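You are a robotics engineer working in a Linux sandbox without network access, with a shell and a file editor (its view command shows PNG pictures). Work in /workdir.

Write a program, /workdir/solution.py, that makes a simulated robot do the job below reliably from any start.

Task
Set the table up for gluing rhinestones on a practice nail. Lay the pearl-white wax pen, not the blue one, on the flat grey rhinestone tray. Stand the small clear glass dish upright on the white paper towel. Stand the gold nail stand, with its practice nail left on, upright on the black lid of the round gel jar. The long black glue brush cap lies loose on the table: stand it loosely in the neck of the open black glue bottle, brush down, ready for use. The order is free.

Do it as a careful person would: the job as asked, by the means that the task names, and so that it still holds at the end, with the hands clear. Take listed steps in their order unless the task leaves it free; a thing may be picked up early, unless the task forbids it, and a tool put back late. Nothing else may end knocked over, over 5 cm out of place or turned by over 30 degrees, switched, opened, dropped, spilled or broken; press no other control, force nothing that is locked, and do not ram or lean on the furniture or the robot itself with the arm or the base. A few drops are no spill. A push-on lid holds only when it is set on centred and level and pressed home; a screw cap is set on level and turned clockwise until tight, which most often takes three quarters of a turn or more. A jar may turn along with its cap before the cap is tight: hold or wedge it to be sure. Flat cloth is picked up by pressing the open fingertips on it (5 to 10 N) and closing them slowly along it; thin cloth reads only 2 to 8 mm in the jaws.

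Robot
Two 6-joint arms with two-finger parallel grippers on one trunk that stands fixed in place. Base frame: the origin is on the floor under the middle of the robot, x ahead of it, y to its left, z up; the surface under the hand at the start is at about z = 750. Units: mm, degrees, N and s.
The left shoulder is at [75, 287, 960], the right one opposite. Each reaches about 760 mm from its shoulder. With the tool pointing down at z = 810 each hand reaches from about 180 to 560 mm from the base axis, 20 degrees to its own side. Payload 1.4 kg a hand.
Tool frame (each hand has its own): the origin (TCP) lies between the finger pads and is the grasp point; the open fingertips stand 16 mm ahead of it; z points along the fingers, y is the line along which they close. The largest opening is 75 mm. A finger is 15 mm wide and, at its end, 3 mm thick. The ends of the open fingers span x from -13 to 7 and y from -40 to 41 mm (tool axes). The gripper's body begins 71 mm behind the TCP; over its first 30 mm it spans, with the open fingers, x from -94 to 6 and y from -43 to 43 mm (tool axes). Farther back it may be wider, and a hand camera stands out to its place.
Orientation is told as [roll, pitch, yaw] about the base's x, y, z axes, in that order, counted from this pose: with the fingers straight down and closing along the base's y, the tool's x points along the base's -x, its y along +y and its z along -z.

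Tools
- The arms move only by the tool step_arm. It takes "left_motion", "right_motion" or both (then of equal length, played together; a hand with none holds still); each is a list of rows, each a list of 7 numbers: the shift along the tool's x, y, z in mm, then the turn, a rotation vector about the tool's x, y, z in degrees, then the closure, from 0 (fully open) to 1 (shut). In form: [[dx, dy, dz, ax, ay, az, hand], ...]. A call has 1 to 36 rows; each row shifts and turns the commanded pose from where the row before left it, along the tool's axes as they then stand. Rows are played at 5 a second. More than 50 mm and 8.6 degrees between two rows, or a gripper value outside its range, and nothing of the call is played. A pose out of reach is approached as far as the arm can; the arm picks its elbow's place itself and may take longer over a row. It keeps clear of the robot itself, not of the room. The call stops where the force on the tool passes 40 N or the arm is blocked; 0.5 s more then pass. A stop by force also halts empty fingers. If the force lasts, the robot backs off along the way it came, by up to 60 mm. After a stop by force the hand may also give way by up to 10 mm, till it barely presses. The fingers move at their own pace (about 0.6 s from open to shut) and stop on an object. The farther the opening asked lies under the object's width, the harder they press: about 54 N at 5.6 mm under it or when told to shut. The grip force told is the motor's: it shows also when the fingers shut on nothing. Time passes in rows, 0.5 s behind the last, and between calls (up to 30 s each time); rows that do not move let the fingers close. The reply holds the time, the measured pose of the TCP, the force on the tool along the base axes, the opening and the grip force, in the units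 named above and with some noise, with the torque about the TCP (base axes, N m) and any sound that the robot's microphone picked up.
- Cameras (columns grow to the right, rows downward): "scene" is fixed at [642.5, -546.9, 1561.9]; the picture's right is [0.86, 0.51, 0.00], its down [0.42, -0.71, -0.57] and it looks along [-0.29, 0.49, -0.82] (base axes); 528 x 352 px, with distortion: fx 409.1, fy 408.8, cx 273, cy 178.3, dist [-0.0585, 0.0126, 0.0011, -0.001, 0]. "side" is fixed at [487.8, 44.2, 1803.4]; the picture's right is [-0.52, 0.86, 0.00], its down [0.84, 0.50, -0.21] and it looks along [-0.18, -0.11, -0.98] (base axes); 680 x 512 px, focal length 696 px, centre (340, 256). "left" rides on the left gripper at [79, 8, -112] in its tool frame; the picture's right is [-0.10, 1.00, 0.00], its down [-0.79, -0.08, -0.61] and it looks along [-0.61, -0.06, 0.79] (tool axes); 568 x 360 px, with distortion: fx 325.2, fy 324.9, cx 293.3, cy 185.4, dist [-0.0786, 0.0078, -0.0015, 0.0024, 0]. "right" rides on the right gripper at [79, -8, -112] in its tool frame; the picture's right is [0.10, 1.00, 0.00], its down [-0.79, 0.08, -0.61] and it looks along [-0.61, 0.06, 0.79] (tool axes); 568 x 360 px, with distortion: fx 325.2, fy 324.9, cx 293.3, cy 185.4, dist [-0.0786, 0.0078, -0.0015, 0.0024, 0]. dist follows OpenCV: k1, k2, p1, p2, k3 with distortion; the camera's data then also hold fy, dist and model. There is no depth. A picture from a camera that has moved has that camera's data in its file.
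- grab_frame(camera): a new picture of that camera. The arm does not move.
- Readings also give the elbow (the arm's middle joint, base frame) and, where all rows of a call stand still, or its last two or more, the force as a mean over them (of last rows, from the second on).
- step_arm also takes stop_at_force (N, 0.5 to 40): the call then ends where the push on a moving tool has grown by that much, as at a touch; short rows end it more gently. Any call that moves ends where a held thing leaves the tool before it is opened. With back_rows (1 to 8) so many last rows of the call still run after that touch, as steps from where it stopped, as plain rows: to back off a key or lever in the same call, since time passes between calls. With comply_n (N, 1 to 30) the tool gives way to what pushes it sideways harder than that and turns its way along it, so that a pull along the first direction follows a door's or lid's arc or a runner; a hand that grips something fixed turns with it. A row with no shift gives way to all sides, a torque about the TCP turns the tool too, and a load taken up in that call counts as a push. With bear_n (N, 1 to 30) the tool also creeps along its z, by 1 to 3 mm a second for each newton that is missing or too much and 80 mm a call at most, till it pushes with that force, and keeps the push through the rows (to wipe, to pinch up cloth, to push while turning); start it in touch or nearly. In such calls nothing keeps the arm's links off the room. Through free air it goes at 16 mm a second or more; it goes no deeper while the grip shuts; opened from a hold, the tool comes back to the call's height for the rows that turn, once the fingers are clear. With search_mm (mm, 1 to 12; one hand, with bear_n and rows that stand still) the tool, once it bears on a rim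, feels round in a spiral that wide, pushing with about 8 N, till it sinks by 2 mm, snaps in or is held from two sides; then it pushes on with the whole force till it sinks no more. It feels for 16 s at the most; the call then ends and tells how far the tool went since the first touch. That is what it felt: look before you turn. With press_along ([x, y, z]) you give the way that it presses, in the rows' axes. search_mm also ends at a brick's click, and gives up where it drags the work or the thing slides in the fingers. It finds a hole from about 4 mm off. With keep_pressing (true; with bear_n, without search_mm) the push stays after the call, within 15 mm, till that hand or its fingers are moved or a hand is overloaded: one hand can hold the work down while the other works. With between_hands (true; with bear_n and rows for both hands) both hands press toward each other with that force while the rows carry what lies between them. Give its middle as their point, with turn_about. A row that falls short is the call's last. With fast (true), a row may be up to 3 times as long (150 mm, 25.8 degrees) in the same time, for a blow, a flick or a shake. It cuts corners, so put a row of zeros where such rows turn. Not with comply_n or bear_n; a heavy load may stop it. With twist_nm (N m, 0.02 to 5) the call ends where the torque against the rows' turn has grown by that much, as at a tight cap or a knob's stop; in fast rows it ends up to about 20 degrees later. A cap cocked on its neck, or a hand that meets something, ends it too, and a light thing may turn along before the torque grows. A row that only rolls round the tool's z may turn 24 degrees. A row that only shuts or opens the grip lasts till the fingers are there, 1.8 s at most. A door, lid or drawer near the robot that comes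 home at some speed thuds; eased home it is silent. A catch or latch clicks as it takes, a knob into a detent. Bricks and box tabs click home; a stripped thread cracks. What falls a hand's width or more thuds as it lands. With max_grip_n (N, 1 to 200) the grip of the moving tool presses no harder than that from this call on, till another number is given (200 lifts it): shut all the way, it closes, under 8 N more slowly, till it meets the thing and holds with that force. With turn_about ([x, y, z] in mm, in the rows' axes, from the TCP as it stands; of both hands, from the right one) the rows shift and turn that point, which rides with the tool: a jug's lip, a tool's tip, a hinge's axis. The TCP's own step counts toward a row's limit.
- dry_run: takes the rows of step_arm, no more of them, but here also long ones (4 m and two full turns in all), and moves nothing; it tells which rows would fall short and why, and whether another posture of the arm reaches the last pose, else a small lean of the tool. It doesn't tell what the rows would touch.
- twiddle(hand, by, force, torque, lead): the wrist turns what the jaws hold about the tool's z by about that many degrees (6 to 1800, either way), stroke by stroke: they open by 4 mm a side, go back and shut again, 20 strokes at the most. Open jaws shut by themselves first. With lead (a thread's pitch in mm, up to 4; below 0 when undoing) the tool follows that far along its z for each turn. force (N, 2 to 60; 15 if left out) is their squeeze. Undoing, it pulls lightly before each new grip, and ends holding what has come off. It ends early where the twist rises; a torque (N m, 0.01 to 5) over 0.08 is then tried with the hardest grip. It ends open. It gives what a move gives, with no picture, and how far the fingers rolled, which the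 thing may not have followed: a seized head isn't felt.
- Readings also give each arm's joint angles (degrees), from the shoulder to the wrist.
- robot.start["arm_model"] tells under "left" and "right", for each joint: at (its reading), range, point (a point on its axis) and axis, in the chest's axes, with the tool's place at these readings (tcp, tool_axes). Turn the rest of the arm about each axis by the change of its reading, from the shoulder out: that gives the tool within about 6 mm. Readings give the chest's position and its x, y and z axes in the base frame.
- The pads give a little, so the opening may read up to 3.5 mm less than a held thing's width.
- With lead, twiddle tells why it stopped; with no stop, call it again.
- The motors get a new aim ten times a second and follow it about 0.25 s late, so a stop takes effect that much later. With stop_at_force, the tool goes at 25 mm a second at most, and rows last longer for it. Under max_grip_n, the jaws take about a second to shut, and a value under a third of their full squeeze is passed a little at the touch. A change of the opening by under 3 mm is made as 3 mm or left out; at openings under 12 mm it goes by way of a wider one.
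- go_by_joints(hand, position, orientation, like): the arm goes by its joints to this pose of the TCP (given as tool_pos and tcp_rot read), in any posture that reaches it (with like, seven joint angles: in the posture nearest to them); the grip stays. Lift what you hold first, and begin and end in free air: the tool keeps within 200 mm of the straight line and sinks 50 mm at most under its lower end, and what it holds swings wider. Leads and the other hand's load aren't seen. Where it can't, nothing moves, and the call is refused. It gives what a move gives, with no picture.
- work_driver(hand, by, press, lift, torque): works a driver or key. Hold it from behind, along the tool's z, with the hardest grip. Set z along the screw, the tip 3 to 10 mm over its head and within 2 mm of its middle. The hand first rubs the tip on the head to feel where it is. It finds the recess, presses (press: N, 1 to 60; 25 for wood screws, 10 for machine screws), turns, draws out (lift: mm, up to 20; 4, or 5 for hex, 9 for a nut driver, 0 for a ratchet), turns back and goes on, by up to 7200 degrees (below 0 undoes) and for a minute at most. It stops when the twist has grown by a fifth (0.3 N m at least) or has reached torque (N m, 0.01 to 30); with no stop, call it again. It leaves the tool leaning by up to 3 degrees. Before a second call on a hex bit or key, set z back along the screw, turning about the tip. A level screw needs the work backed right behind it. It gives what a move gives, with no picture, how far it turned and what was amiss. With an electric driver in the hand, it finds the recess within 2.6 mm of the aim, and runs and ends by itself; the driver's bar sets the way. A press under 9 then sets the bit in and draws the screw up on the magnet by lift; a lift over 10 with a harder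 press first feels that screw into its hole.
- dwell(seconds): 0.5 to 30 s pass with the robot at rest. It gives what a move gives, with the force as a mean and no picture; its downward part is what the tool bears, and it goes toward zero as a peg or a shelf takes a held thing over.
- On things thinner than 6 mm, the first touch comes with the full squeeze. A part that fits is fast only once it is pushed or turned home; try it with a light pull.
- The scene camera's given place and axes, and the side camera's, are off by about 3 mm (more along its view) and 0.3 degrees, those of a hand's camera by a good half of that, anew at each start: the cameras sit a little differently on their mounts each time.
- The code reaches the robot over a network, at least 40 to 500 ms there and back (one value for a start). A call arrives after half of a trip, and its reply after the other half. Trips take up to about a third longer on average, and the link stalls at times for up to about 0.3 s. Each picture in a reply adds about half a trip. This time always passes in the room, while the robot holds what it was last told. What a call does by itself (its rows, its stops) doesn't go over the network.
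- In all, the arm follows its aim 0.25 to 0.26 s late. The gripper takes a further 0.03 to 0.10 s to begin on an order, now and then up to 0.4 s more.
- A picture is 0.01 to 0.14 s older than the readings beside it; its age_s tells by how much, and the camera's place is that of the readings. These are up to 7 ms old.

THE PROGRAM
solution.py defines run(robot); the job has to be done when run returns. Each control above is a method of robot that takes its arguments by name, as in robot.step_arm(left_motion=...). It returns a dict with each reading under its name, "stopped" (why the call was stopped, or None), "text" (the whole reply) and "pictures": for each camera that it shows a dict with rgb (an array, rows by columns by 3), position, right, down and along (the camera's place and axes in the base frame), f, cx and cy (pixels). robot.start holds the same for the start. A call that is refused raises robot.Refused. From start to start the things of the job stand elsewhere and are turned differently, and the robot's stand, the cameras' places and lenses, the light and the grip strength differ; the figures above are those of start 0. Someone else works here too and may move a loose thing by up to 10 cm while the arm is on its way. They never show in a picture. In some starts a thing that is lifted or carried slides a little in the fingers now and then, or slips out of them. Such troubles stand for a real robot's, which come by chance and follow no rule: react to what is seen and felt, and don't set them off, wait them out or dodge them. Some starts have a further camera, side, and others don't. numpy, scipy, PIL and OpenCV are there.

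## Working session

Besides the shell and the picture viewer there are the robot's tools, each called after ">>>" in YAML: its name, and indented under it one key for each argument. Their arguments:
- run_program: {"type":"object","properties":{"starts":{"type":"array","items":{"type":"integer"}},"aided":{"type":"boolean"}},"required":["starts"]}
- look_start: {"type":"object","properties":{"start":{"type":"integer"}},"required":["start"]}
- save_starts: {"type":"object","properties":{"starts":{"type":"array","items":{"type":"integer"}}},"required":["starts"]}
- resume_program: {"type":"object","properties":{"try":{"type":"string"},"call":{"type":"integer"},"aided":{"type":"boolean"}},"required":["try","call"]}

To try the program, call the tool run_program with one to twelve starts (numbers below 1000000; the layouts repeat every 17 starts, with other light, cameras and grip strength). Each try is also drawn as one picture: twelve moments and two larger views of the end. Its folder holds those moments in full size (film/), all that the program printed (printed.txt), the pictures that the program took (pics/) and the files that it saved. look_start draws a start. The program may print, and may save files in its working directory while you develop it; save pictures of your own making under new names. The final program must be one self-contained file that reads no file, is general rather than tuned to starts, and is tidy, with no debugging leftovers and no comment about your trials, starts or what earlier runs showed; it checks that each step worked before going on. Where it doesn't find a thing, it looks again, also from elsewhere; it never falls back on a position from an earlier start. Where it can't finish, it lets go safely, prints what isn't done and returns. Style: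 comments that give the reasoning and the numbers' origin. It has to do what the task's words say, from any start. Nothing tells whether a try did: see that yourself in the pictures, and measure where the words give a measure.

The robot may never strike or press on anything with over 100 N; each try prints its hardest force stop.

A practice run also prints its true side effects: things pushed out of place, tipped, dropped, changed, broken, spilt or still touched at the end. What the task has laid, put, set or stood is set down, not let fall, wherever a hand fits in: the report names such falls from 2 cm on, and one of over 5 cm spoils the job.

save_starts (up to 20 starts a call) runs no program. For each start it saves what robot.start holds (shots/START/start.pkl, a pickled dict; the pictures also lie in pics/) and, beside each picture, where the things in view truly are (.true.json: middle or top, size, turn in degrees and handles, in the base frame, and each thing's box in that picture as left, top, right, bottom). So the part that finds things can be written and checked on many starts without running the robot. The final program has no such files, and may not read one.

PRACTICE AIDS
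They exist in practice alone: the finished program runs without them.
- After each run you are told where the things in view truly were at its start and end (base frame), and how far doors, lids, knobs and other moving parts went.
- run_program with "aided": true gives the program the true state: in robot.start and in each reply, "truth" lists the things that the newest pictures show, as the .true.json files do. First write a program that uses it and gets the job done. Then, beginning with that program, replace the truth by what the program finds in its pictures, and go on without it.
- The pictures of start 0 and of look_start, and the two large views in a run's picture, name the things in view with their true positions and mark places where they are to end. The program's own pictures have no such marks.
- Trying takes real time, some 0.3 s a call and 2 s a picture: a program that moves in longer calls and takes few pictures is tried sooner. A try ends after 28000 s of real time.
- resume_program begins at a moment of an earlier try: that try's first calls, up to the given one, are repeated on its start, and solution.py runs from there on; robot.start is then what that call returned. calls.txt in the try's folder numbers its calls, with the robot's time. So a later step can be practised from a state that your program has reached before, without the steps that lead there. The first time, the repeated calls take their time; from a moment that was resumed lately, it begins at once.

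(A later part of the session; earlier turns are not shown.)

>>> run_program:
  starts: [56,57,58,59,60,61,62]
  aided: true

```text
start 56: the program ran to its end; ended at 1515 s after 866 calls; force stops 0; side effects: none; picture: runs/018_start56/film.png
truly, at the start (base frame, mm): pearl wax pen middle [476.0, 117.0, 755.0], turned 168.0 degrees; rhinestone tray middle [430.0, 220.0, 754.0], turned 90.0 degrees; dappen dish middle [447.0, 313.0, 764.0], turned -17.0 degrees; paper towel middle [569.0, 211.0, 751.0], its own corners [[606.0, 281.0, 750.0], [606.0, 281.0, 751.0], [641.0, 177.0, 751.0], [641.0, 177.0, 750.0]], 53% lying open; gold nail stand middle [500.0, -270.0, 768.0], turned 90.0 degrees; gel jar lid middle [546.0, -134.0, 789.0], turned 90.0 degrees; glue brush cap middle [467.0, 30.0, 759.0], turned 90.0 degrees; nail glue bottle middle [387.0, 2.0, 778.0], turned -88.0 degrees; nail drill handpiece middle [365.0, 297.0, 766.0], turned 90.0 degrees; handpiece cradle middle [365.0, 300.0, 761.0], turned 90.0 degrees; primer brush cap middle [433.0, -175.0, 787.0], turned 98.0 degrees; sanding band middle [365.0, 381.0, 766.0], turned to -0.0 degrees (shut 0.0, open 360.0); cotton swab middle [386.0, -179.0, 752.0], turned -168.0 degrees; primer bottle middle [433.0, -175.0, 774.0], turned 98.0 degrees; liner brush middle [474.0, -119.0, 755.0], turned 23.0 degrees; cherry brush cap middle [465.0, 435.0, 789.0], turned 76.0 degrees
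truly, at the end (base frame, mm): pearl wax pen middle [433.0, 222.0, 763.0], turned 90.0 degrees; rhinestone tray middle [430.0, 220.0, 754.0], turned 90.0 degrees; dappen dish middle [568.0, 208.0, 765.0], turned -163.0 degrees; paper towel middle [569.0, 211.0, 751.0], its own corners [[606.0, 281.0, 750.0], [606.0, 281.0, 751.0], [641.0, 177.0, 751.0], [641.0, 177.0, 750.0]], 53% lying open; gold nail stand middle [568.0, -115.0, 813.0], turned 76.0 degrees; gel jar lid middle [558.0, -115.0, 789.0], turned 84.0 degrees; glue brush cap middle [387.0, 4.0, 810.0], turned -12.0 degrees; nail glue bottle middle [387.0, 4.0, 778.0], turned -88.0 degrees; direction slider middle [403.0, -390.0, 825.0], slid to 0.0 (shut 0.0, open 14.0); nail drill handpiece middle [361.0, 297.0, 766.0], turned 86.0 degrees; sanding band middle [367.0, 381.0, 767.0], turned to 0.0 degrees (shut 0.0, open 360.0); handpiece cradle middle [362.0, 300.0, 761.0], turned 86.0 degrees; drill power switch middle [443.0, -382.0, 822.0], turned to -13.0 degrees (shut -13.0, open 13.0); speed dial middle [442.0, -441.0, 826.0], turned to 0.0 degrees (shut 0.0, open 270.0); nail drill control box middle [425.0, -420.0, 785.0], turned 90.0 degrees; large blue rhinestone middle [417.0, 236.0, 755.0], turned -11.0 degrees
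truly, parts that move: sanding band turns from 0 (shut) to 360 (open) degrees: -0 at the start, -0 to -0 on the way, 0 at the end; direction slider slides from 0 (shut) to 14 (open) mm: 0 at the start, 0 to 0 on the way, 0 at the end; drill power switch turns from -13 (shut) to 13 (open) degrees: -13 at the start, -13 to -13 on the way, -13 at the end; speed dial turns from 0 (shut) to 270 (open) degrees: 0 at the start, 0 to 0 on the way, 0 at the end
seed 56 {'pen': 'slip', 'dish': 'thing', 'stand': 'support', 'cap': 'slip'} lying
Setback: the pen has slipped out of the fingers.
Setback: the dish is no longer where it was.
Setback: the jar is no longer where it was.
Setback: the cap has slipped out of the fingers.
Done: the pen, the dish, the stand and the cap are seen in their places.
real 1914 cpu 216 calls 866

start 57: the program ran to its end; ended at 1351 s after 800 calls; force stops 0; side effects: none; picture: runs/018_start57/film.png
truly, at the start (base frame, mm): pearl wax pen middle [336.0, 24.0, 755.0], turned 103.0 degrees; rhinestone tray middle [380.0, 170.0, 754.0], turned 90.0 degrees; dappen dish middle [436.0, 280.0, 764.0], turned 129.0 degrees; paper towel middle [519.0, 161.0, 751.0], its own corners [[556.0, 231.0, 750.0], [556.0, 231.0, 751.0], [591.0, 127.0, 751.0], [591.0, 127.0, 750.0]], 53% lying open; gold nail stand middle [450.0, -320.0, 768.0], turned 90.0 degrees; gel jar lid middle [496.0, -184.0, 789.0], turned 90.0 degrees; glue brush cap middle [418.0, -20.0, 759.0], turned 90.0 degrees; nail glue bottle middle [406.0, -98.0, 778.0], turned -29.0 degrees; primer brush cap middle [383.0, -225.0, 787.0], turned 98.0 degrees; nail drill handpiece middle [315.0, 247.0, 766.0], turned 90.0 degrees; primer bottle middle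 [383.0, -225.0, 774.0], turned 98.0 degrees; cotton swab middle [336.0, -229.0, 752.0], turned -168.0 degrees; handpiece cradle middle [315.0, 250.0, 761.0], turned 90.0 degrees; liner brush middle [424.0, -169.0, 755.0], turned 23.0 degrees; blue wax pen middle [383.0, -244.0, 756.0], turned -173.0 degrees; builder gel jar middle [496.0, -184.0, 770.0], turned 90.0 degrees
truly, at the end (base frame, mm): pearl wax pen middle [380.0, 173.0, 763.0], turned 91.0 degrees; rhinestone tray middle [380.0, 170.0, 754.0], turned 90.0 degrees; dappen dish middle [517.0, 158.0, 765.0], turned 180.0 degrees; paper towel middle [519.0, 161.0, 751.0], its own corners [[556.0, 231.0, 750.0], [556.0, 231.0, 751.0], [591.0, 127.0, 751.0], [591.0, 127.0, 750.0]], 53% lying open; gold nail stand middle [500.0, -181.0, 813.0], turned 50.0 degrees; gel jar lid middle [496.0, -183.0, 789.0], turned 90.0 degrees; glue brush cap middle [407.0, -100.0, 810.0], turned 53.0 degrees; nail glue bottle middle [407.0, -100.0, 778.0], turned -29.0 degrees; sanding band middle [315.0, 331.0, 766.0], turned to -0.0 degrees (shut 0.0, open 360.0); direction slider middle [353.0, -440.0, 825.0], slid to 0.0 (shut 0.0, open 14.0); nail drill handpiece middle [315.0, 247.0, 766.0], turned 90.0 degrees; handpiece cradle middle [315.0, 250.0, 761.0], turned 90.0 degrees; drill power switch middle [394.0, -432.0, 822.0], turned to -13.0 degrees (shut -13.0, open 13.0); cherry brush cap middle [415.0, 385.0, 789.0], turned 76.0 degrees; primer brush cap middle [383.0, -225.0, 787.0], turned 98.0 degrees; cotton swab middle [336.0, -229.0, 752.0], turned -168.0 degrees
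truly, parts that move: sanding band turns from 0 (shut) to 360 (open) degrees: -0 at the start, -0 to -0 on the way, -0 at the end; direction slider slides from 0 (shut) to 14 (open) mm: 0 at the start, 0 to 0 on the way, 0 at the end; drill power switch turns from -13 (shut) to 13 (open) degrees: -13 at the start, -13 to -13 on the way, -13 at the end; speed dial turns from 0 (shut) to 270 (open) degrees: 0 at the start, 0 to 0 on the way, 0 at the end; rhinestone box lid turns from 0 (shut) to 115 (open) degrees: -0 at the start, -0 to -0 on the way, -0 at the end
seed 57 {'pen': 'thing', 'dish': 'support', 'stand': 'slip', 'cap': 'thing'} upright
Setback: the pen is no longer where it was.
Setback: the towel is no longer where it was.
Setback: the stand has slipped out of the fingers.
Setback: the cap is no longer where it was.
Done: the pen, the dish, the stand and the cap are seen in their places.
real 1705 cpu 208 calls 800

start 58: the program ran to its end; ended at 1652 s after 846 calls; force stops 0; side effects: none; picture: runs/018_start58/film.png
truly, at the start (base frame, mm): pearl wax pen middle [431.0, 60.0, 755.0], turned 176.0 degrees; rhinestone tray middle [394.0, 132.0, 754.0], turned 92.0 degrees; dappen dish middle [313.0, 375.0, 764.0], turned 92.0 degrees; paper towel middle [519.0, 160.0, 751.0], its own corners [[556.0, 231.0, 750.0], [556.0, 231.0, 751.0], [591.0, 127.0, 751.0], [591.0, 127.0, 750.0]], 53% lying open; gold nail stand middle [450.0, -320.0, 768.0], turned 90.0 degrees; gel jar lid middle [496.0, -184.0, 789.0], turned 90.0 degrees; glue brush cap middle [417.0, -20.0, 759.0], turned 90.0 degrees; nail glue bottle middle [391.0, -69.0, 778.0], turned -78.0 degrees; nail drill handpiece middle [315.0, 247.0, 766.0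], turned 90.0 degrees; handpiece cradle middle [315.0, 250.0, 761.0], turned 90.0 degrees; primer brush cap middle [383.0, -225.0, 787.0], turned 98.0 degrees; sanding band middle [315.0, 331.0, 766.0], turned to -0.0 degrees (shut 0.0, open 360.0); cotton swab middle [336.0, -229.0, 752.0], turned -168.0 degrees; primer bottle middle [383.0, -225.0, 774.0], turned 98.0 degrees; liner brush middle [424.0, -169.0, 755.0], turned 23.0 degrees; blue wax pen middle [383.0, -244.0, 756.0], turned -173.0 degrees
truly, at the end (base frame, mm): pearl wax pen middle [395.0, 134.0, 763.0], turned 92.0 degrees; rhinestone tray middle [394.0, 132.0, 754.0], turned 92.0 degrees; dappen dish middle [516.0, 158.0, 765.0], turned 130.0 degrees; paper towel middle [519.0, 160.0, 751.0], its own corners [[556.0, 231.0, 750.0], [556.0, 231.0, 751.0], [591.0, 127.0, 751.0], [591.0, 127.0, 750.0]], 53% lying open; gold nail stand middle [499.0, -184.0, 813.0], turned 76.0 degrees; gel jar lid middle [496.0, -184.0, 789.0], turned 90.0 degrees; glue brush cap middle [391.0, -70.0, 810.0], turned 51.0 degrees; nail glue bottle middle [391.0, -70.0, 778.0], turned -78.0 degrees; sanding band middle [315.0, 331.0, 766.0], turned to -0.0 degrees (shut 0.0, open 360.0); direction slider middle [353.0, -440.0, 825.0], slid to 0.0 (shut 0.0, open 14.0); nail drill handpiece middle [315.0, 247.0, 766.0], turned 90.0 degrees; drill power switch middle [393.0, -432.0, 822.0], turned to -13.0 degrees (shut -13.0, open 13.0); handpiece cradle middle [315.0, 250.0, 761.0], turned 90.0 degrees; primer brush cap middle [383.0, -225.0, 787.0], turned 98.0 degrees; cherry brush cap middle [415.0, 385.0, 789.0], turned 76.0 degrees; cotton swab middle [336.0, -229.0, 752.0], turned -168.0 degrees
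truly, parts that move: sanding band turns from 0 (shut) to 360 (open) degrees: -0 at the start, -0 to -0 on the way, -0 at the end; direction slider slides from 0 (shut) to 14 (open) mm: 0 at the start, 0 to 0 on the way, 0 at the end; drill power switch turns from -13 (shut) to 13 (open) degrees: -13 at the start, -13 to -13 on the way, -13 at the end; speed dial turns from 0 (shut) to 270 (open) degrees: 0 at the start, 0 to 0 on the way, 0 at the end; rhinestone box lid turns from 0 (shut) to 115 (open) degrees: -0 at the start, -0 to -0 on the way, -0 at the end
seed 58 {'pen': 'support', 'dish': 'slip', 'stand': 'thing', 'cap': 'support'} upright
Setback: the tray is no longer where it was.
Setback: the dish has slipped out of the fingers.
Setback: the stand is no longer where it was.
Setback: the bottle is no longer where it was.
Done: the pen, the dish, the stand and the cap are seen in their places.
real 2001 cpu 196 calls 846

start 59: the program ran to its end; ended at 2378 s after 1383 calls; force stops 0; side effects: none; picture: runs/018_start59/film.png
truly, at the start (base frame, mm): pearl wax pen middle [306.0, -109.0, 755.0], turned -90.0 degrees; rhinestone tray middle [383.0, 144.0, 754.0], turned -96.0 degrees; dappen dish middle [305.0, 316.0, 764.0], turned -81.0 degrees; paper towel middle [519.0, 111.0, 751.0], its own corners [[556.0, 181.0, 750.0], [556.0, 181.0, 751.0], [591.0, 77.0, 751.0], [591.0, 77.0, 750.0]], 53% lying open; gold nail stand middle [450.0, -370.0, 768.0], turned 90.0 degrees; gel jar lid middle [496.0, -234.0, 789.0], turned 90.0 degrees; glue brush cap middle [418.0, -70.0, 759.0], turned 90.0 degrees; nail glue bottle middle [427.0, -141.0, 778.0], turned -72.0 degrees; primer brush cap middle [383.0, -275.0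, 787.0], turned 98.0 degrees; nail drill handpiece middle [315.0, 197.0, 766.0], turned 90.0 degrees; primer bottle middle [383.0, -275.0, 774.0], turned 98.0 degrees; handpiece cradle middle [315.0, 200.0, 761.0], turned 90.0 degrees; cotton swab middle [336.0, -279.0, 752.0], turned -168.0 degrees; liner brush middle [424.0, -219.0, 755.0], turned 23.0 degrees; blue wax pen middle [383.0, -294.0, 756.0], turned -173.0 degrees; sanding band middle [315.0, 281.0, 766.0], turned to -0.0 degrees (shut 0.0, open 360.0)
truly, at the end (base frame, mm): pearl wax pen middle [385.0, 142.0, 763.0], turned -95.0 degrees; rhinestone tray middle [383.0, 144.0, 754.0], turned -96.0 degrees; dappen dish middle [509.0, 113.0, 765.0], turned -92.0 degrees; paper towel middle [512.0, 113.0, 751.0], its own corners [[549.0, 184.0, 750.0], [549.0, 184.0, 751.0], [584.0, 79.0, 751.0], [584.0, 79.0, 750.0]], 53% lying open; gold nail stand middle [519.0, -198.0, 813.0], turned 43.0 degrees; gel jar lid middle [518.0, -196.0, 789.0], turned 70.0 degrees; glue brush cap middle [426.0, -139.0, 810.0], turned 11.0 degrees; nail glue bottle middle [426.0, -139.0, 778.0], turned -72.0 degrees; sanding band middle [315.0, 281.0, 766.0], turned to -0.0 degrees (shut 0.0, open 360.0); primer brush cap middle [383.0, -275.0, 787.0], turned 98.0 degrees; cotton swab middle [336.0, -279.0, 752.0], turned -168.0 degrees; cherry brush cap middle [415.0, 335.0, 789.0], turned 76.0 degrees; direction slider middle [353.0, -490.0, 825.0], slid to 0.0 (shut 0.0, open 14.0); primer bottle middle [383.0, -275.0, 774.0], turned 98.0 degrees; rose brush cap middle [423.0, 385.0, 789.0], turned 84.0 degrees; blue wax pen middle [383.0, -294.0, 756.0], turned -173.0 degrees
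truly, parts that move: sanding band turns from 0 (shut) to 360 (open) degrees: -0 at the start, -0 to -0 on the way, -0 at the end; direction slider slides from 0 (shut) to 14 (open) mm: 0 at the start, 0 to 0 on the way, 0 at the end; drill power switch turns from -13 (shut) to 13 (open) degrees: -13 at the start, -13 to -13 on the way, -13 at the end; speed dial turns from 0 (shut) to 270 (open) degrees: 0 at the start, 0 to 0 on the way, 0 at the end; clamp lamp switch turns from -13 (shut) to 13 (open) degrees: 13 at the start, 13 to 13 on the way, 13 at the end; remover pump slides from 0 (shut) to 12 (open) mm: -0 at the start, -0 to -0 on the way, -0 at the end; rhinestone box lid turns from 0 (shut) to 115 (open) degrees: -0 at the start, -0 to -0 on the way, -0 at the end
seed 59 {'pen': 'slip', 'dish': 'thing', 'stand': 'support', 'cap': 'slip'} upright
Setback: the pen has slipped out of the fingers.
Setback: the dish is no longer where it was.
Setback: the dish is no longer where it was.
Setback: the jar is no longer where it was.
Setback: the cap has slipped out of the fingers.
Setback: the dish is no longer where it was.
Setback: the dish is no longer where it was.
Setback: the dish is no longer where it was.
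Setback: the dish is no longer where it was.
Setback: the dish is no longer where it was.
Setback: the dish doesn't show on the towel.
Done: the pen, the dish, the stand and the cap are seen in their places.
real 2812 cpu 318 calls 1383

start 60: the program ran to its end; ended at 1667 s after 929 calls; force stops 0; side effects: none; picture: runs/018_start60/film.png
truly, at the start (base frame, mm): pearl wax pen middle [242.0, -17.0, 755.0], turned 102.0 degrees; rhinestone tray middle [324.0, 107.0, 754.0], turned 177.0 degrees; dappen dish middle [300.0, 444.0, 764.0], turned -110.0 degrees; paper towel middle [469.0, 210.0, 751.0], its own corners [[506.0, 281.0, 750.0], [506.0, 281.0, 751.0], [541.0, 177.0, 751.0], [541.0, 177.0, 750.0]], 53% lying open; gold nail stand middle [400.0, -270.0, 768.0], turned 90.0 degrees; gel jar lid middle [446.0, -134.0, 789.0], turned 90.0 degrees; glue brush cap middle [367.0, 30.0, 759.0], turned 90.0 degrees; nail glue bottle middle [455.0, -24.0, 778.0], turned -126.0 degrees; primer brush cap middle [333.0, -175.0, 787.0], turned 98.0 degrees; primer bottle middle [333.0, -175.0, 774.0], turned 98.0 degrees; liner brush middle [374.0, -119.0, 755.0], turned 23.0 degrees; cotton swab middle [286.0, -179.0, 752.0], turned -168.0 degrees; blue wax pen middle [333.0, -194.0, 756.0], turned -173.0 degrees; large blue rhinestone middle [307.0, 95.0, 755.0], turned 76.0 degrees; builder gel jar middle [446.0, -134.0, 770.0], turned 90.0 degrees; nail drill handpiece middle [265.0, 297.0, 766.0], turned 90.0 degrees
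truly, at the end (base frame, mm): pearl wax pen middle [323.0, 108.0, 763.0], turned 177.0 degrees; rhinestone tray middle [324.0, 107.0, 754.0], turned 177.0 degrees; dappen dish middle [473.0, 209.0, 765.0], turned -121.0 degrees; paper towel middle [469.0, 210.0, 751.0], its own corners [[506.0, 281.0, 750.0], [506.0, 281.0, 751.0], [541.0, 177.0, 751.0], [541.0, 177.0, 750.0]], 53% lying open; gold nail stand middle [448.0, -135.0, 813.0], turned 72.0 degrees; gel jar lid middle [446.0, -134.0, 789.0], turned 90.0 degrees; glue brush cap middle [451.0, -21.0, 810.0], turned 85.0 degrees; nail glue bottle middle [451.0, -21.0, 778.0], turned -125.0 degrees; direction slider middle [303.0, -390.0, 825.0], slid to 0.0 (shut 0.0, open 14.0); drill power switch middle [343.0, -382.0, 822.0], turned to -13.0 degrees (shut -13.0, open 13.0); speed dial middle [342.0, -441.0, 826.0], turned to 0.0 degrees (shut 0.0, open 270.0); nail drill handpiece middle [265.0, 297.0, 766.0], turned 90.0 degrees; sanding band middle [265.0, 381.0, 766.0], turned to -0.0 degrees (shut 0.0, open 360.0); handpiece cradle middle [265.0, 300.0, 761.0], turned 90.0 degrees; nail drill control box middle [325.0, -420.0, 785.0], turned 90.0 degrees; cherry brush cap middle [365.0, 435.0, 789.0], turned 76.0 degrees
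truly, parts that move: sanding band turns from 0 (shut) to 360 (open) degrees: -0 at the start, -0 to -0 on the way, -0 at the end; direction slider slides from 0 (shut) to 14 (open) mm: 0 at the start, 0 to 0 on the way, 0 at the end; drill power switch turns from -13 (shut) to 13 (open) degrees: -13 at the start, -13 to -13 on the way, -13 at the end; speed dial turns from 0 (shut) to 270 (open) degrees: 0 at the start, 0 to 0 on the way, 0 at the end; rhinestone box lid turns from 0 (shut) to 115 (open) degrees: -0 at the start, -0 to -0 on the way, -0 at the end
seed 60 {'pen': 'thing', 'dish': 'support', 'stand': 'slip', 'cap': 'thing'} neck
Setback: the pen is no longer where it was.
Setback: the towel is no longer where it was.
Setback: the stand has slipped out of the fingers.
Setback: the cap is no longer where it was.
Done: the pen, the dish, the stand and the cap are seen in their places.
real 2203 cpu 236 calls 929

start 61: the program ran to its end; ended at 2434 s after 1310 calls; force stops 0; side effects: none; picture: runs/018_start61/film.png
truly, at the start (base frame, mm): pearl wax pen middle [342.0, -89.0, 755.0], turned -12.0 degrees; rhinestone tray middle [376.0, 110.0, 754.0], turned 162.0 degrees; dappen dish middle [344.0, 399.0, 764.0], turned -7.0 degrees; paper towel middle [519.0, 161.0, 751.0], its own corners [[556.0, 231.0, 750.0], [556.0, 231.0, 751.0], [591.0, 127.0, 751.0], [591.0, 127.0, 750.0]], 53% lying open; gold nail stand middle [450.0, -320.0, 768.0], turned 90.0 degrees; gel jar lid middle [496.0, -184.0, 789.0], turned 90.0 degrees; glue brush cap middle [418.0, -20.0, 759.0], turned 90.0 degrees; nail glue bottle middle [477.0, -102.0, 778.0], turned 55.0 degrees; primer brush cap middle [383.0, -225.0, 787.0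], turned 98.0 degrees; nail drill handpiece middle [315.0, 247.0, 766.0], turned 90.0 degrees; primer bottle middle [383.0, -225.0, 774.0], turned 98.0 degrees; cotton swab middle [336.0, -229.0, 752.0], turned -168.0 degrees; liner brush middle [424.0, -169.0, 755.0], turned 23.0 degrees; handpiece cradle middle [315.0, 250.0, 761.0], turned 90.0 degrees; blue wax pen middle [383.0, -244.0, 756.0], turned -173.0 degrees; sanding band middle [315.0, 331.0, 766.0], turned to -0.0 degrees (shut 0.0, open 360.0)
truly, at the end (base frame, mm): pearl wax pen middle [382.0, 107.0, 763.0], turned -18.0 degrees; rhinestone tray middle [377.0, 110.0, 754.0], turned 162.0 degrees; dappen dish middle [519.0, 157.0, 765.0], turned 53.0 degrees; paper towel middle [519.0, 160.0, 751.0], its own corners [[556.0, 231.0, 750.0], [556.0, 231.0, 751.0], [591.0, 127.0, 751.0], [591.0, 127.0, 750.0]], 53% lying open; gold nail stand middle [497.0, -187.0, 813.0], turned 75.0 degrees; gel jar lid middle [496.0, -184.0, 789.0], turned 90.0 degrees; glue brush cap middle [478.0, -99.0, 810.0], turned 131.0 degrees; nail glue bottle middle [478.0, -99.0, 778.0], turned 58.0 degrees; direction slider middle [353.0, -440.0, 825.0], slid to 0.0 (shut 0.0, open 14.0); sanding band middle [315.0, 331.0, 766.0], turned to -0.0 degrees (shut 0.0, open 360.0); nail drill handpiece middle [315.0, 247.0, 766.0], turned 90.0 degrees; drill power switch middle [394.0, -432.0, 822.0], turned to -13.0 degrees (shut -13.0, open 13.0); handpiece cradle middle [315.0, 250.0, 761.0], turned 90.0 degrees; primer brush cap middle [383.0, -225.0, 787.0], turned 98.0 degrees; cherry brush cap middle [415.0, 385.0, 789.0], turned 76.0 degrees; cotton swab middle [336.0, -229.0, 752.0], turned -168.0 degrees
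truly, parts that move: sanding band turns from 0 (shut) to 360 (open) degrees: -0 at the start, -0 to -0 on the way, -0 at the end; direction slider slides from 0 (shut) to 14 (open) mm: 0 at the start, 0 to 0 on the way, 0 at the end; drill power switch turns from -13 (shut) to 13 (open) degrees: -13 at the start, -13 to -13 on the way, -13 at the end; speed dial turns from 0 (shut) to 270 (open) degrees: 0 at the start, 0 to 0 on the way, 0 at the end; rhinestone box lid turns from 0 (shut) to 115 (open) degrees: -0 at the start, -0 to -0 on the way, -0 at the end
seed 61 {'pen': 'support', 'dish': 'slip', 'stand': 'thing', 'cap': 'support'} neck
Setback: the tray is no longer where it was.
Setback: the dish has slipped out of the fingers.
Setback: the stand is no longer where it was.
Setback: the dish is nowhere to be seen.
Setback: the fingers came down on something beside the cap.
Setback: the dish is nowhere to be seen.
Setback: the dish is nowhere to be seen.
Setback: the dish is nowhere to be seen.
Setback: the dish is nowhere to be seen.
Setback: the dish is nowhere to be seen.
Setback: the dish is no longer where it was.
Setback: the dish is no longer where it was.
Not done: the dish is not in place on the towel.
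real 2645 cpu 287 calls 1310

start 62: the program ran to its end; ended at 2344 s after 1192 calls; force stops 0; side effects: glue bottle tipped; glue bottle was pushed out of place; picture: runs/018_start62/film.png
truly, at the start (base frame, mm): pearl wax pen middle [385.0, -17.0, 755.0], turned 8.0 degrees; rhinestone tray middle [448.0, 139.0, 754.0], turned 106.0 degrees; dappen dish middle [471.0, 227.0, 764.0], turned 87.0 degrees; paper towel middle [569.0, 111.0, 751.0], its own corners [[606.0, 181.0, 750.0], [606.0, 181.0, 751.0], [641.0, 77.0, 751.0], [641.0, 77.0, 750.0]], 53% lying open; gold nail stand middle [500.0, -370.0, 768.0], turned 90.0 degrees; gel jar lid middle [546.0, -234.0, 789.0], turned 90.0 degrees; glue brush cap middle [468.0, -70.0, 759.0], turned 90.0 degrees; nail glue bottle middle [511.0, -141.0, 778.0], turned -145.0 degrees; primer brush cap middle [433.0, -275.0, 787.0], turned 98.0 degrees; cotton swab middle [386.0, -279.0, 752.0], turned -168.0 degrees; nail drill handpiece middle [365.0, 197.0, 766.0], turned 90.0 degrees; primer bottle middle [433.0, -275.0, 774.0], turned 98.0 degrees; handpiece cradle middle [365.0, 200.0, 761.0], turned 90.0 degrees; liner brush middle [474.0, -219.0, 755.0], turned 23.0 degrees; blue wax pen middle [433.0, -294.0, 756.0], turned -173.0 degrees; coiled cord middle [305.0, -189.0, 678.0]
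truly, at the end (base frame, mm): pearl wax pen middle [443.0, 160.0, 762.0], turned -74.0 degrees; rhinestone tray middle [451.0, 141.0, 754.0], turned 105.0 degrees; dappen dish middle [567.0, 108.0, 765.0], turned 4.0 degrees; paper towel middle [569.0, 110.0, 751.0], its own corners [[606.0, 181.0, 750.0], [606.0, 181.0, 751.0], [641.0, 77.0, 751.0], [641.0, 77.0, 750.0]], 53% lying open; gold nail stand middle [549.0, -237.0, 813.0], turned 69.0 degrees; gel jar lid middle [546.0, -233.0, 789.0], turned 90.0 degrees; glue brush cap middle [378.0, 19.0, 761.0], turned 142.0 degrees; nail glue bottle middle [360.0, -7.0, 762.0], turned -34.0 degrees; sanding band middle [365.0, 281.0, 766.0], turned to 0.0 degrees (shut 0.0, open 360.0); primer brush cap middle [433.0, -275.0, 787.0], turned 98.0 degrees; cotton swab middle [386.0, -279.0, 752.0], turned -168.0 degrees; direction slider middle [403.0, -490.0, 825.0], slid to 0.0 (shut 0.0, open 14.0); nail drill handpiece middle [365.0, 197.0, 766.0], turned 90.0 degrees; handpiece cradle middle [365.0, 200.0, 761.0], turned 90.0 degrees; primer bottle middle [433.0, -275.0, 774.0], turned 98.0 degrees; cherry brush cap middle [465.0, 335.0, 789.0], turned 76.0 degrees
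truly, parts that move: sanding band turns from 0 (shut) to 360 (open) degrees: -0 at the start, -0 to -0 on the way, 0 at the end; direction slider slides from 0 (shut) to 14 (open) mm: 0 at the start, 0 to 0 on the way, 0 at the end; drill power switch turns from -13 (shut) to 13 (open) degrees: -13 at the start, -13 to -13 on the way, -13 at the end; clamp lamp switch turns from -13 (shut) to 13 (open) degrees: 13 at the start, 13 to 13 on the way, 13 at the end; speed dial turns from 0 (shut) to 270 (open) degrees: 0 at the start, 0 to 0 on the way, 0 at the end; rhinestone box lid turns from 0 (shut) to 115 (open) degrees: -0 at the start, -0 to -0 on the way, -0 at the end
seed 62 {'pen': 'slip', 'dish': 'thing', 'stand': 'support', 'cap': 'slip'} neck
Setback: the pen has slipped out of the fingers.
Setback: the pen is nowhere to be seen.
Setback: the dish is no longer where it was.
Setback: the jar is no longer where it was.
Setback: the cap doesn't show between the fingers as it should.
Setback: the cap is nowhere to be seen.
Setback: the cap is nowhere to be seen.
Setback: the cap is nowhere to be seen.
Setback: the cap is nowhere to be seen.
Setback: the cap is nowhere to be seen.
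Setback: the cap is nowhere to be seen.
Setback: the cap is nowhere to be seen.
Not done: the cap is not in place on the bottle.
real 2731 cpu 308 calls 1192
```

```bash
cd /workdir && f() { grep -h "INJECT\|stock\|plan\|STOP\|$2" runs/018_start$1/notes.txt | sed -E 's/ +/ /g; s/\[ /[/g; s/\{.*\}//' | cut -c1-100; }; echo "== 59"; f 59 "dish" | sed -n '4,48p' | paste - - | cut -c1-200
```

```text
== 59
[46|0] stock ['pen', 'dish', 'stand', 'cap'] 	[46|0] plan pen 2.82 left [-90.2 8.0 0.0] [84.2 -0.0 -180.0]
[74|3] INJECT drop pen [343.9 19.0 786.0]	[148|21] confirm dish [0.0 -0.2 0.0 0.0 0.0 0.0] 0.44
[148|21] stock ['pen', 'dish', 'stand', 'cap'] 	[148|21] plan pen 1.47 left [-92.7 -0.0 0.0] [84.5 -0.0 180.0]
[204|26] INJECT belief dish [304.5 316.8 750.0] [364.8 371.3 750.0]	[204|26] plan dish 3.36 left [-4.9 32.0 -0.0] [168.8 -0.0 180.0]
[211|27] confirm dish [3.2 -0.4 0.0 0.0 0.0 0.0] 0.02	[282|45] confirm dish [3.1 0.7 0.0 0.0 0.0 0.0] 0.00
[282|45] candidate dish [304.6 316.7] 0.56	[282|45] candidate dish [407.2 431.0] 0.16
[282|45] candidate dish [299.9 437.6] 0.08	[282|45] stock ['dish', 'stand', 'cap'] 
[282|45] plan dish 1.65 left [75.0 -0.0 0.0] [168.9 -0.0 180.0]	[289|46] confirm dish [-0.2 -0.1 0.0 0.0 0.0 0.0] 0.00
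[360|64] confirm dish [-0.0 0.1 0.0 0.0 0.0 0.0] 0.44	[360|64] stock ['dish', 'stand', 'cap'] 
[360|64] INJECT belief jar [494.6 -233.3 750.0] [496.3 -149.2 750.0]	[360|64] plan stand 1.21 right [-15.0 8.0 0.0] [179.9 -0.0 180.0]
[473|86] confirm dish [-0.0 -0.1 0.0 0.0 0.0 0.0] 0.52	[473|86] stock ['dish', 'stand', 'cap'] 
[473|86] plan stand 5.65 right [0.1 16.0 -0.0] [135.0 -0.0 180.0]	[525|91] plan cap 2.42 right [-0.8 -0.0 0.0] [-130.0 -0.0 -180.0]
[606|99] INJECT drop cap [389.9 -56.1 802.1]	[679|117] confirm dish [-0.1 0.1 0.0 0.0 0.0 0.0] 0.38
[679|117] stock ['dish', 'cap'] 	[679|117] plan cap 1.40 right [8.3 -0.0 0.0] [-140.0 -0.0 -180.0]
[880|180] plan dish 1.64 left [75.0 -0.0 0.0] [168.9 -0.0 180.0]	[887|181] confirm dish [0.0 -0.4 0.0 0.0 0.0 0.0] 0.00
[958|199] confirm dish [0.1 -0.1 0.0 0.0 0.0 0.0] 0.57	[958|199] stock ['dish'] 
[958|199] plan dish 1.64 left [75.0 -0.0 0.0] [168.8 -0.0 180.0]	[965|200] confirm dish [-0.2 -0.3 0.0 0.0 0.0 0.0] 0.15
[1036|218] confirm dish [-0.0 0.0 0.0 0.0 0.0 0.0] 0.47	[1036|218] stock ['dish'] 
[1036|218] plan dish 1.64 left [75.0 -0.0 0.0] [168.8 -0.0 180.0]	[1043|219] confirm dish [-0.2 -0.4 0.0 0.0 0.0 0.0] 0.09
[1114|237] confirm dish [0.1 -0.0 0.0 0.0 0.0 0.0] 0.51	[1114|237] stock ['dish'] 
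[1114|237] plan dish 1.65 left [75.0 -0.0 0.0] [168.8 -0.0 -180.0]	[1121|238] confirm dish [-0.2 -0.3 0.0 0.0 0.0 0.0] 0.00
[1192|256] confirm dish [-0.2 0.0 0.0 0.0 0.0 0.0] 0.39	[1192|256] stock ['dish'] 
[1192|256] plan dish 1.64 left [75.0 -0.0 0.0] [169.0 -0.0 180.0]	
```

```bash
cd /workdir && f() { grep -h "INJECT\|stock\|plan\|STOP\|$2" runs/018_start$1/notes.txt | sed -E 's/ +/ /g; s/\[ /[/g; s/\{.*\}//' | cut -c1-100; }; echo "== 61"; f 61 "dish" | sed -n '8,26p' | paste - - | cut -c1-200; f 61 dish | tail -12 | paste - -| cut -c1-200; echo "== 62"; awk '/INJECT drop cap/{f=1} f{print; n++} n>8{exit}' runs/018_start62/notes.txt | cut -c1-120
```

```text
== 61
[162|22] stock ['pen', 'dish', 'stand', 'cap'] 	[162|22] plan pen 0.91 left [-11.7 8.0 0.0] [162.6 -0.0 180.0]
[216|27] plan dish 1.85 left [0.0 16.0 0.0] [169.1 -0.0 -180.0]	[223|28] confirm dish [-0.0 -0.1 0.0 0.0 0.0 0.0] 0.60
[226|29] confirm dish [0.3 -0.0 0.0 0.0 0.0 0.0] 0.64	[236|30] confirm dish [-0.0 0.1 0.0 0.0 0.0 0.0] 0.66
[241|30] INJECT drop dish [445.3 254.4 779.8]	[314|48] in place dish [-1.8 -1.2 0.0 0.1 -0.1 -0.0] -0.09
[314|48] confirm dish [-0.5 -0.0 0.0 0.0 0.0 0.0] 0.00	[314|48] candidate dish [442.6 248.2] 0.33
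[314|48] candidate dish [546.5 281.8] 0.04	[314|48] candidate dish [443.4 248.8] 0.53
[314|48] stock ['dish', 'stand', 'cap'] 	[314|48] plan dish 1.48 left [0.0 -0.0 0.0] [-116.0 -0.0 -180.0]
[321|49] confirm dish [-0.6 -0.6 0.0 0.0 0.0 0.0] 0.46	[324|50] confirm dish [0.0 -0.2 0.0 0.0 0.0 0.0] 0.47
[333|51] confirm dish [0.3 -0.1 0.0 0.0 0.0 0.0] 0.52	[364|53] in place dish [2.2 -3.1 -0.2 0.4 0.4 -0.0] 0.16
[369|53] INJECT belief stand [451.8 -319.0 750.0] [513.5 -320.0 750.0]	
[1193|241] candidate dish [706.2 195.7] 0.17	[1193|241] candidate dish [314.0 232.5] 0.25
[1193|241] stock ['dish'] 	[1193|241] plan dish 7.99 left [75.0 8.0 0.0] [79.0 -0.0 180.0]
[1200|242] confirm dish [-0.4 -3.6 0.0 0.0 0.0 0.0] 0.23	[1203|243] confirm dish [-0.8 -1.1 0.0 0.0 0.0 0.0] 0.17
[1274|261] confirm dish [-0.3 3.2 0.0 0.0 0.0 0.0] 0.30	[1274|261] stock ['dish'] 
[1274|261] plan dish 2.57 left [-90.0 8.0 0.0] [-115.9 -0.0 180.0]	[1282|262] confirm dish [3.1 2.4 0.0 0.0 0.0 0.0] 0.25
[1285|263] confirm dish [-0.2 1.3 0.0 0.0 0.0 0.0] 0.18	[1294|264] confirm dish [0.1 0.4 0.0 0.0 0.0 0.0] 0.15
== 62
[643|120] INJECT drop cap [ 511.9 -134.1  824.2]
[646|120] hold [ 1.0  0.6 -4.7  0.0  0.0  0.0] 0.03
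[659|120]    land 25.33 [ -2.7   1.4 -25.3   0.3   0.9   0.0]
[660|120]    land 22.16 [ -0.8   0.9 -22.2   0.3   0.6  -0.1]
[661|120]    land 19.96 [ -0.9   0.2 -20.0   0.3   0.5  -0.1]
[662|120]    land 17.76 [ -0.9   0.5 -17.8   0.3   0.5  -0.1]
[663|120]    land 15.16 [ -1.5   0.6 -15.2   0.4   0.7   0.0]
[664|120]    land 13.66 [ -1.2   1.2 -13.7   0.5   0.8   0.1]
[665|120]    land 10.34 [  0.3  -0.1 -10.3   0.2   0.4   0.0]
```

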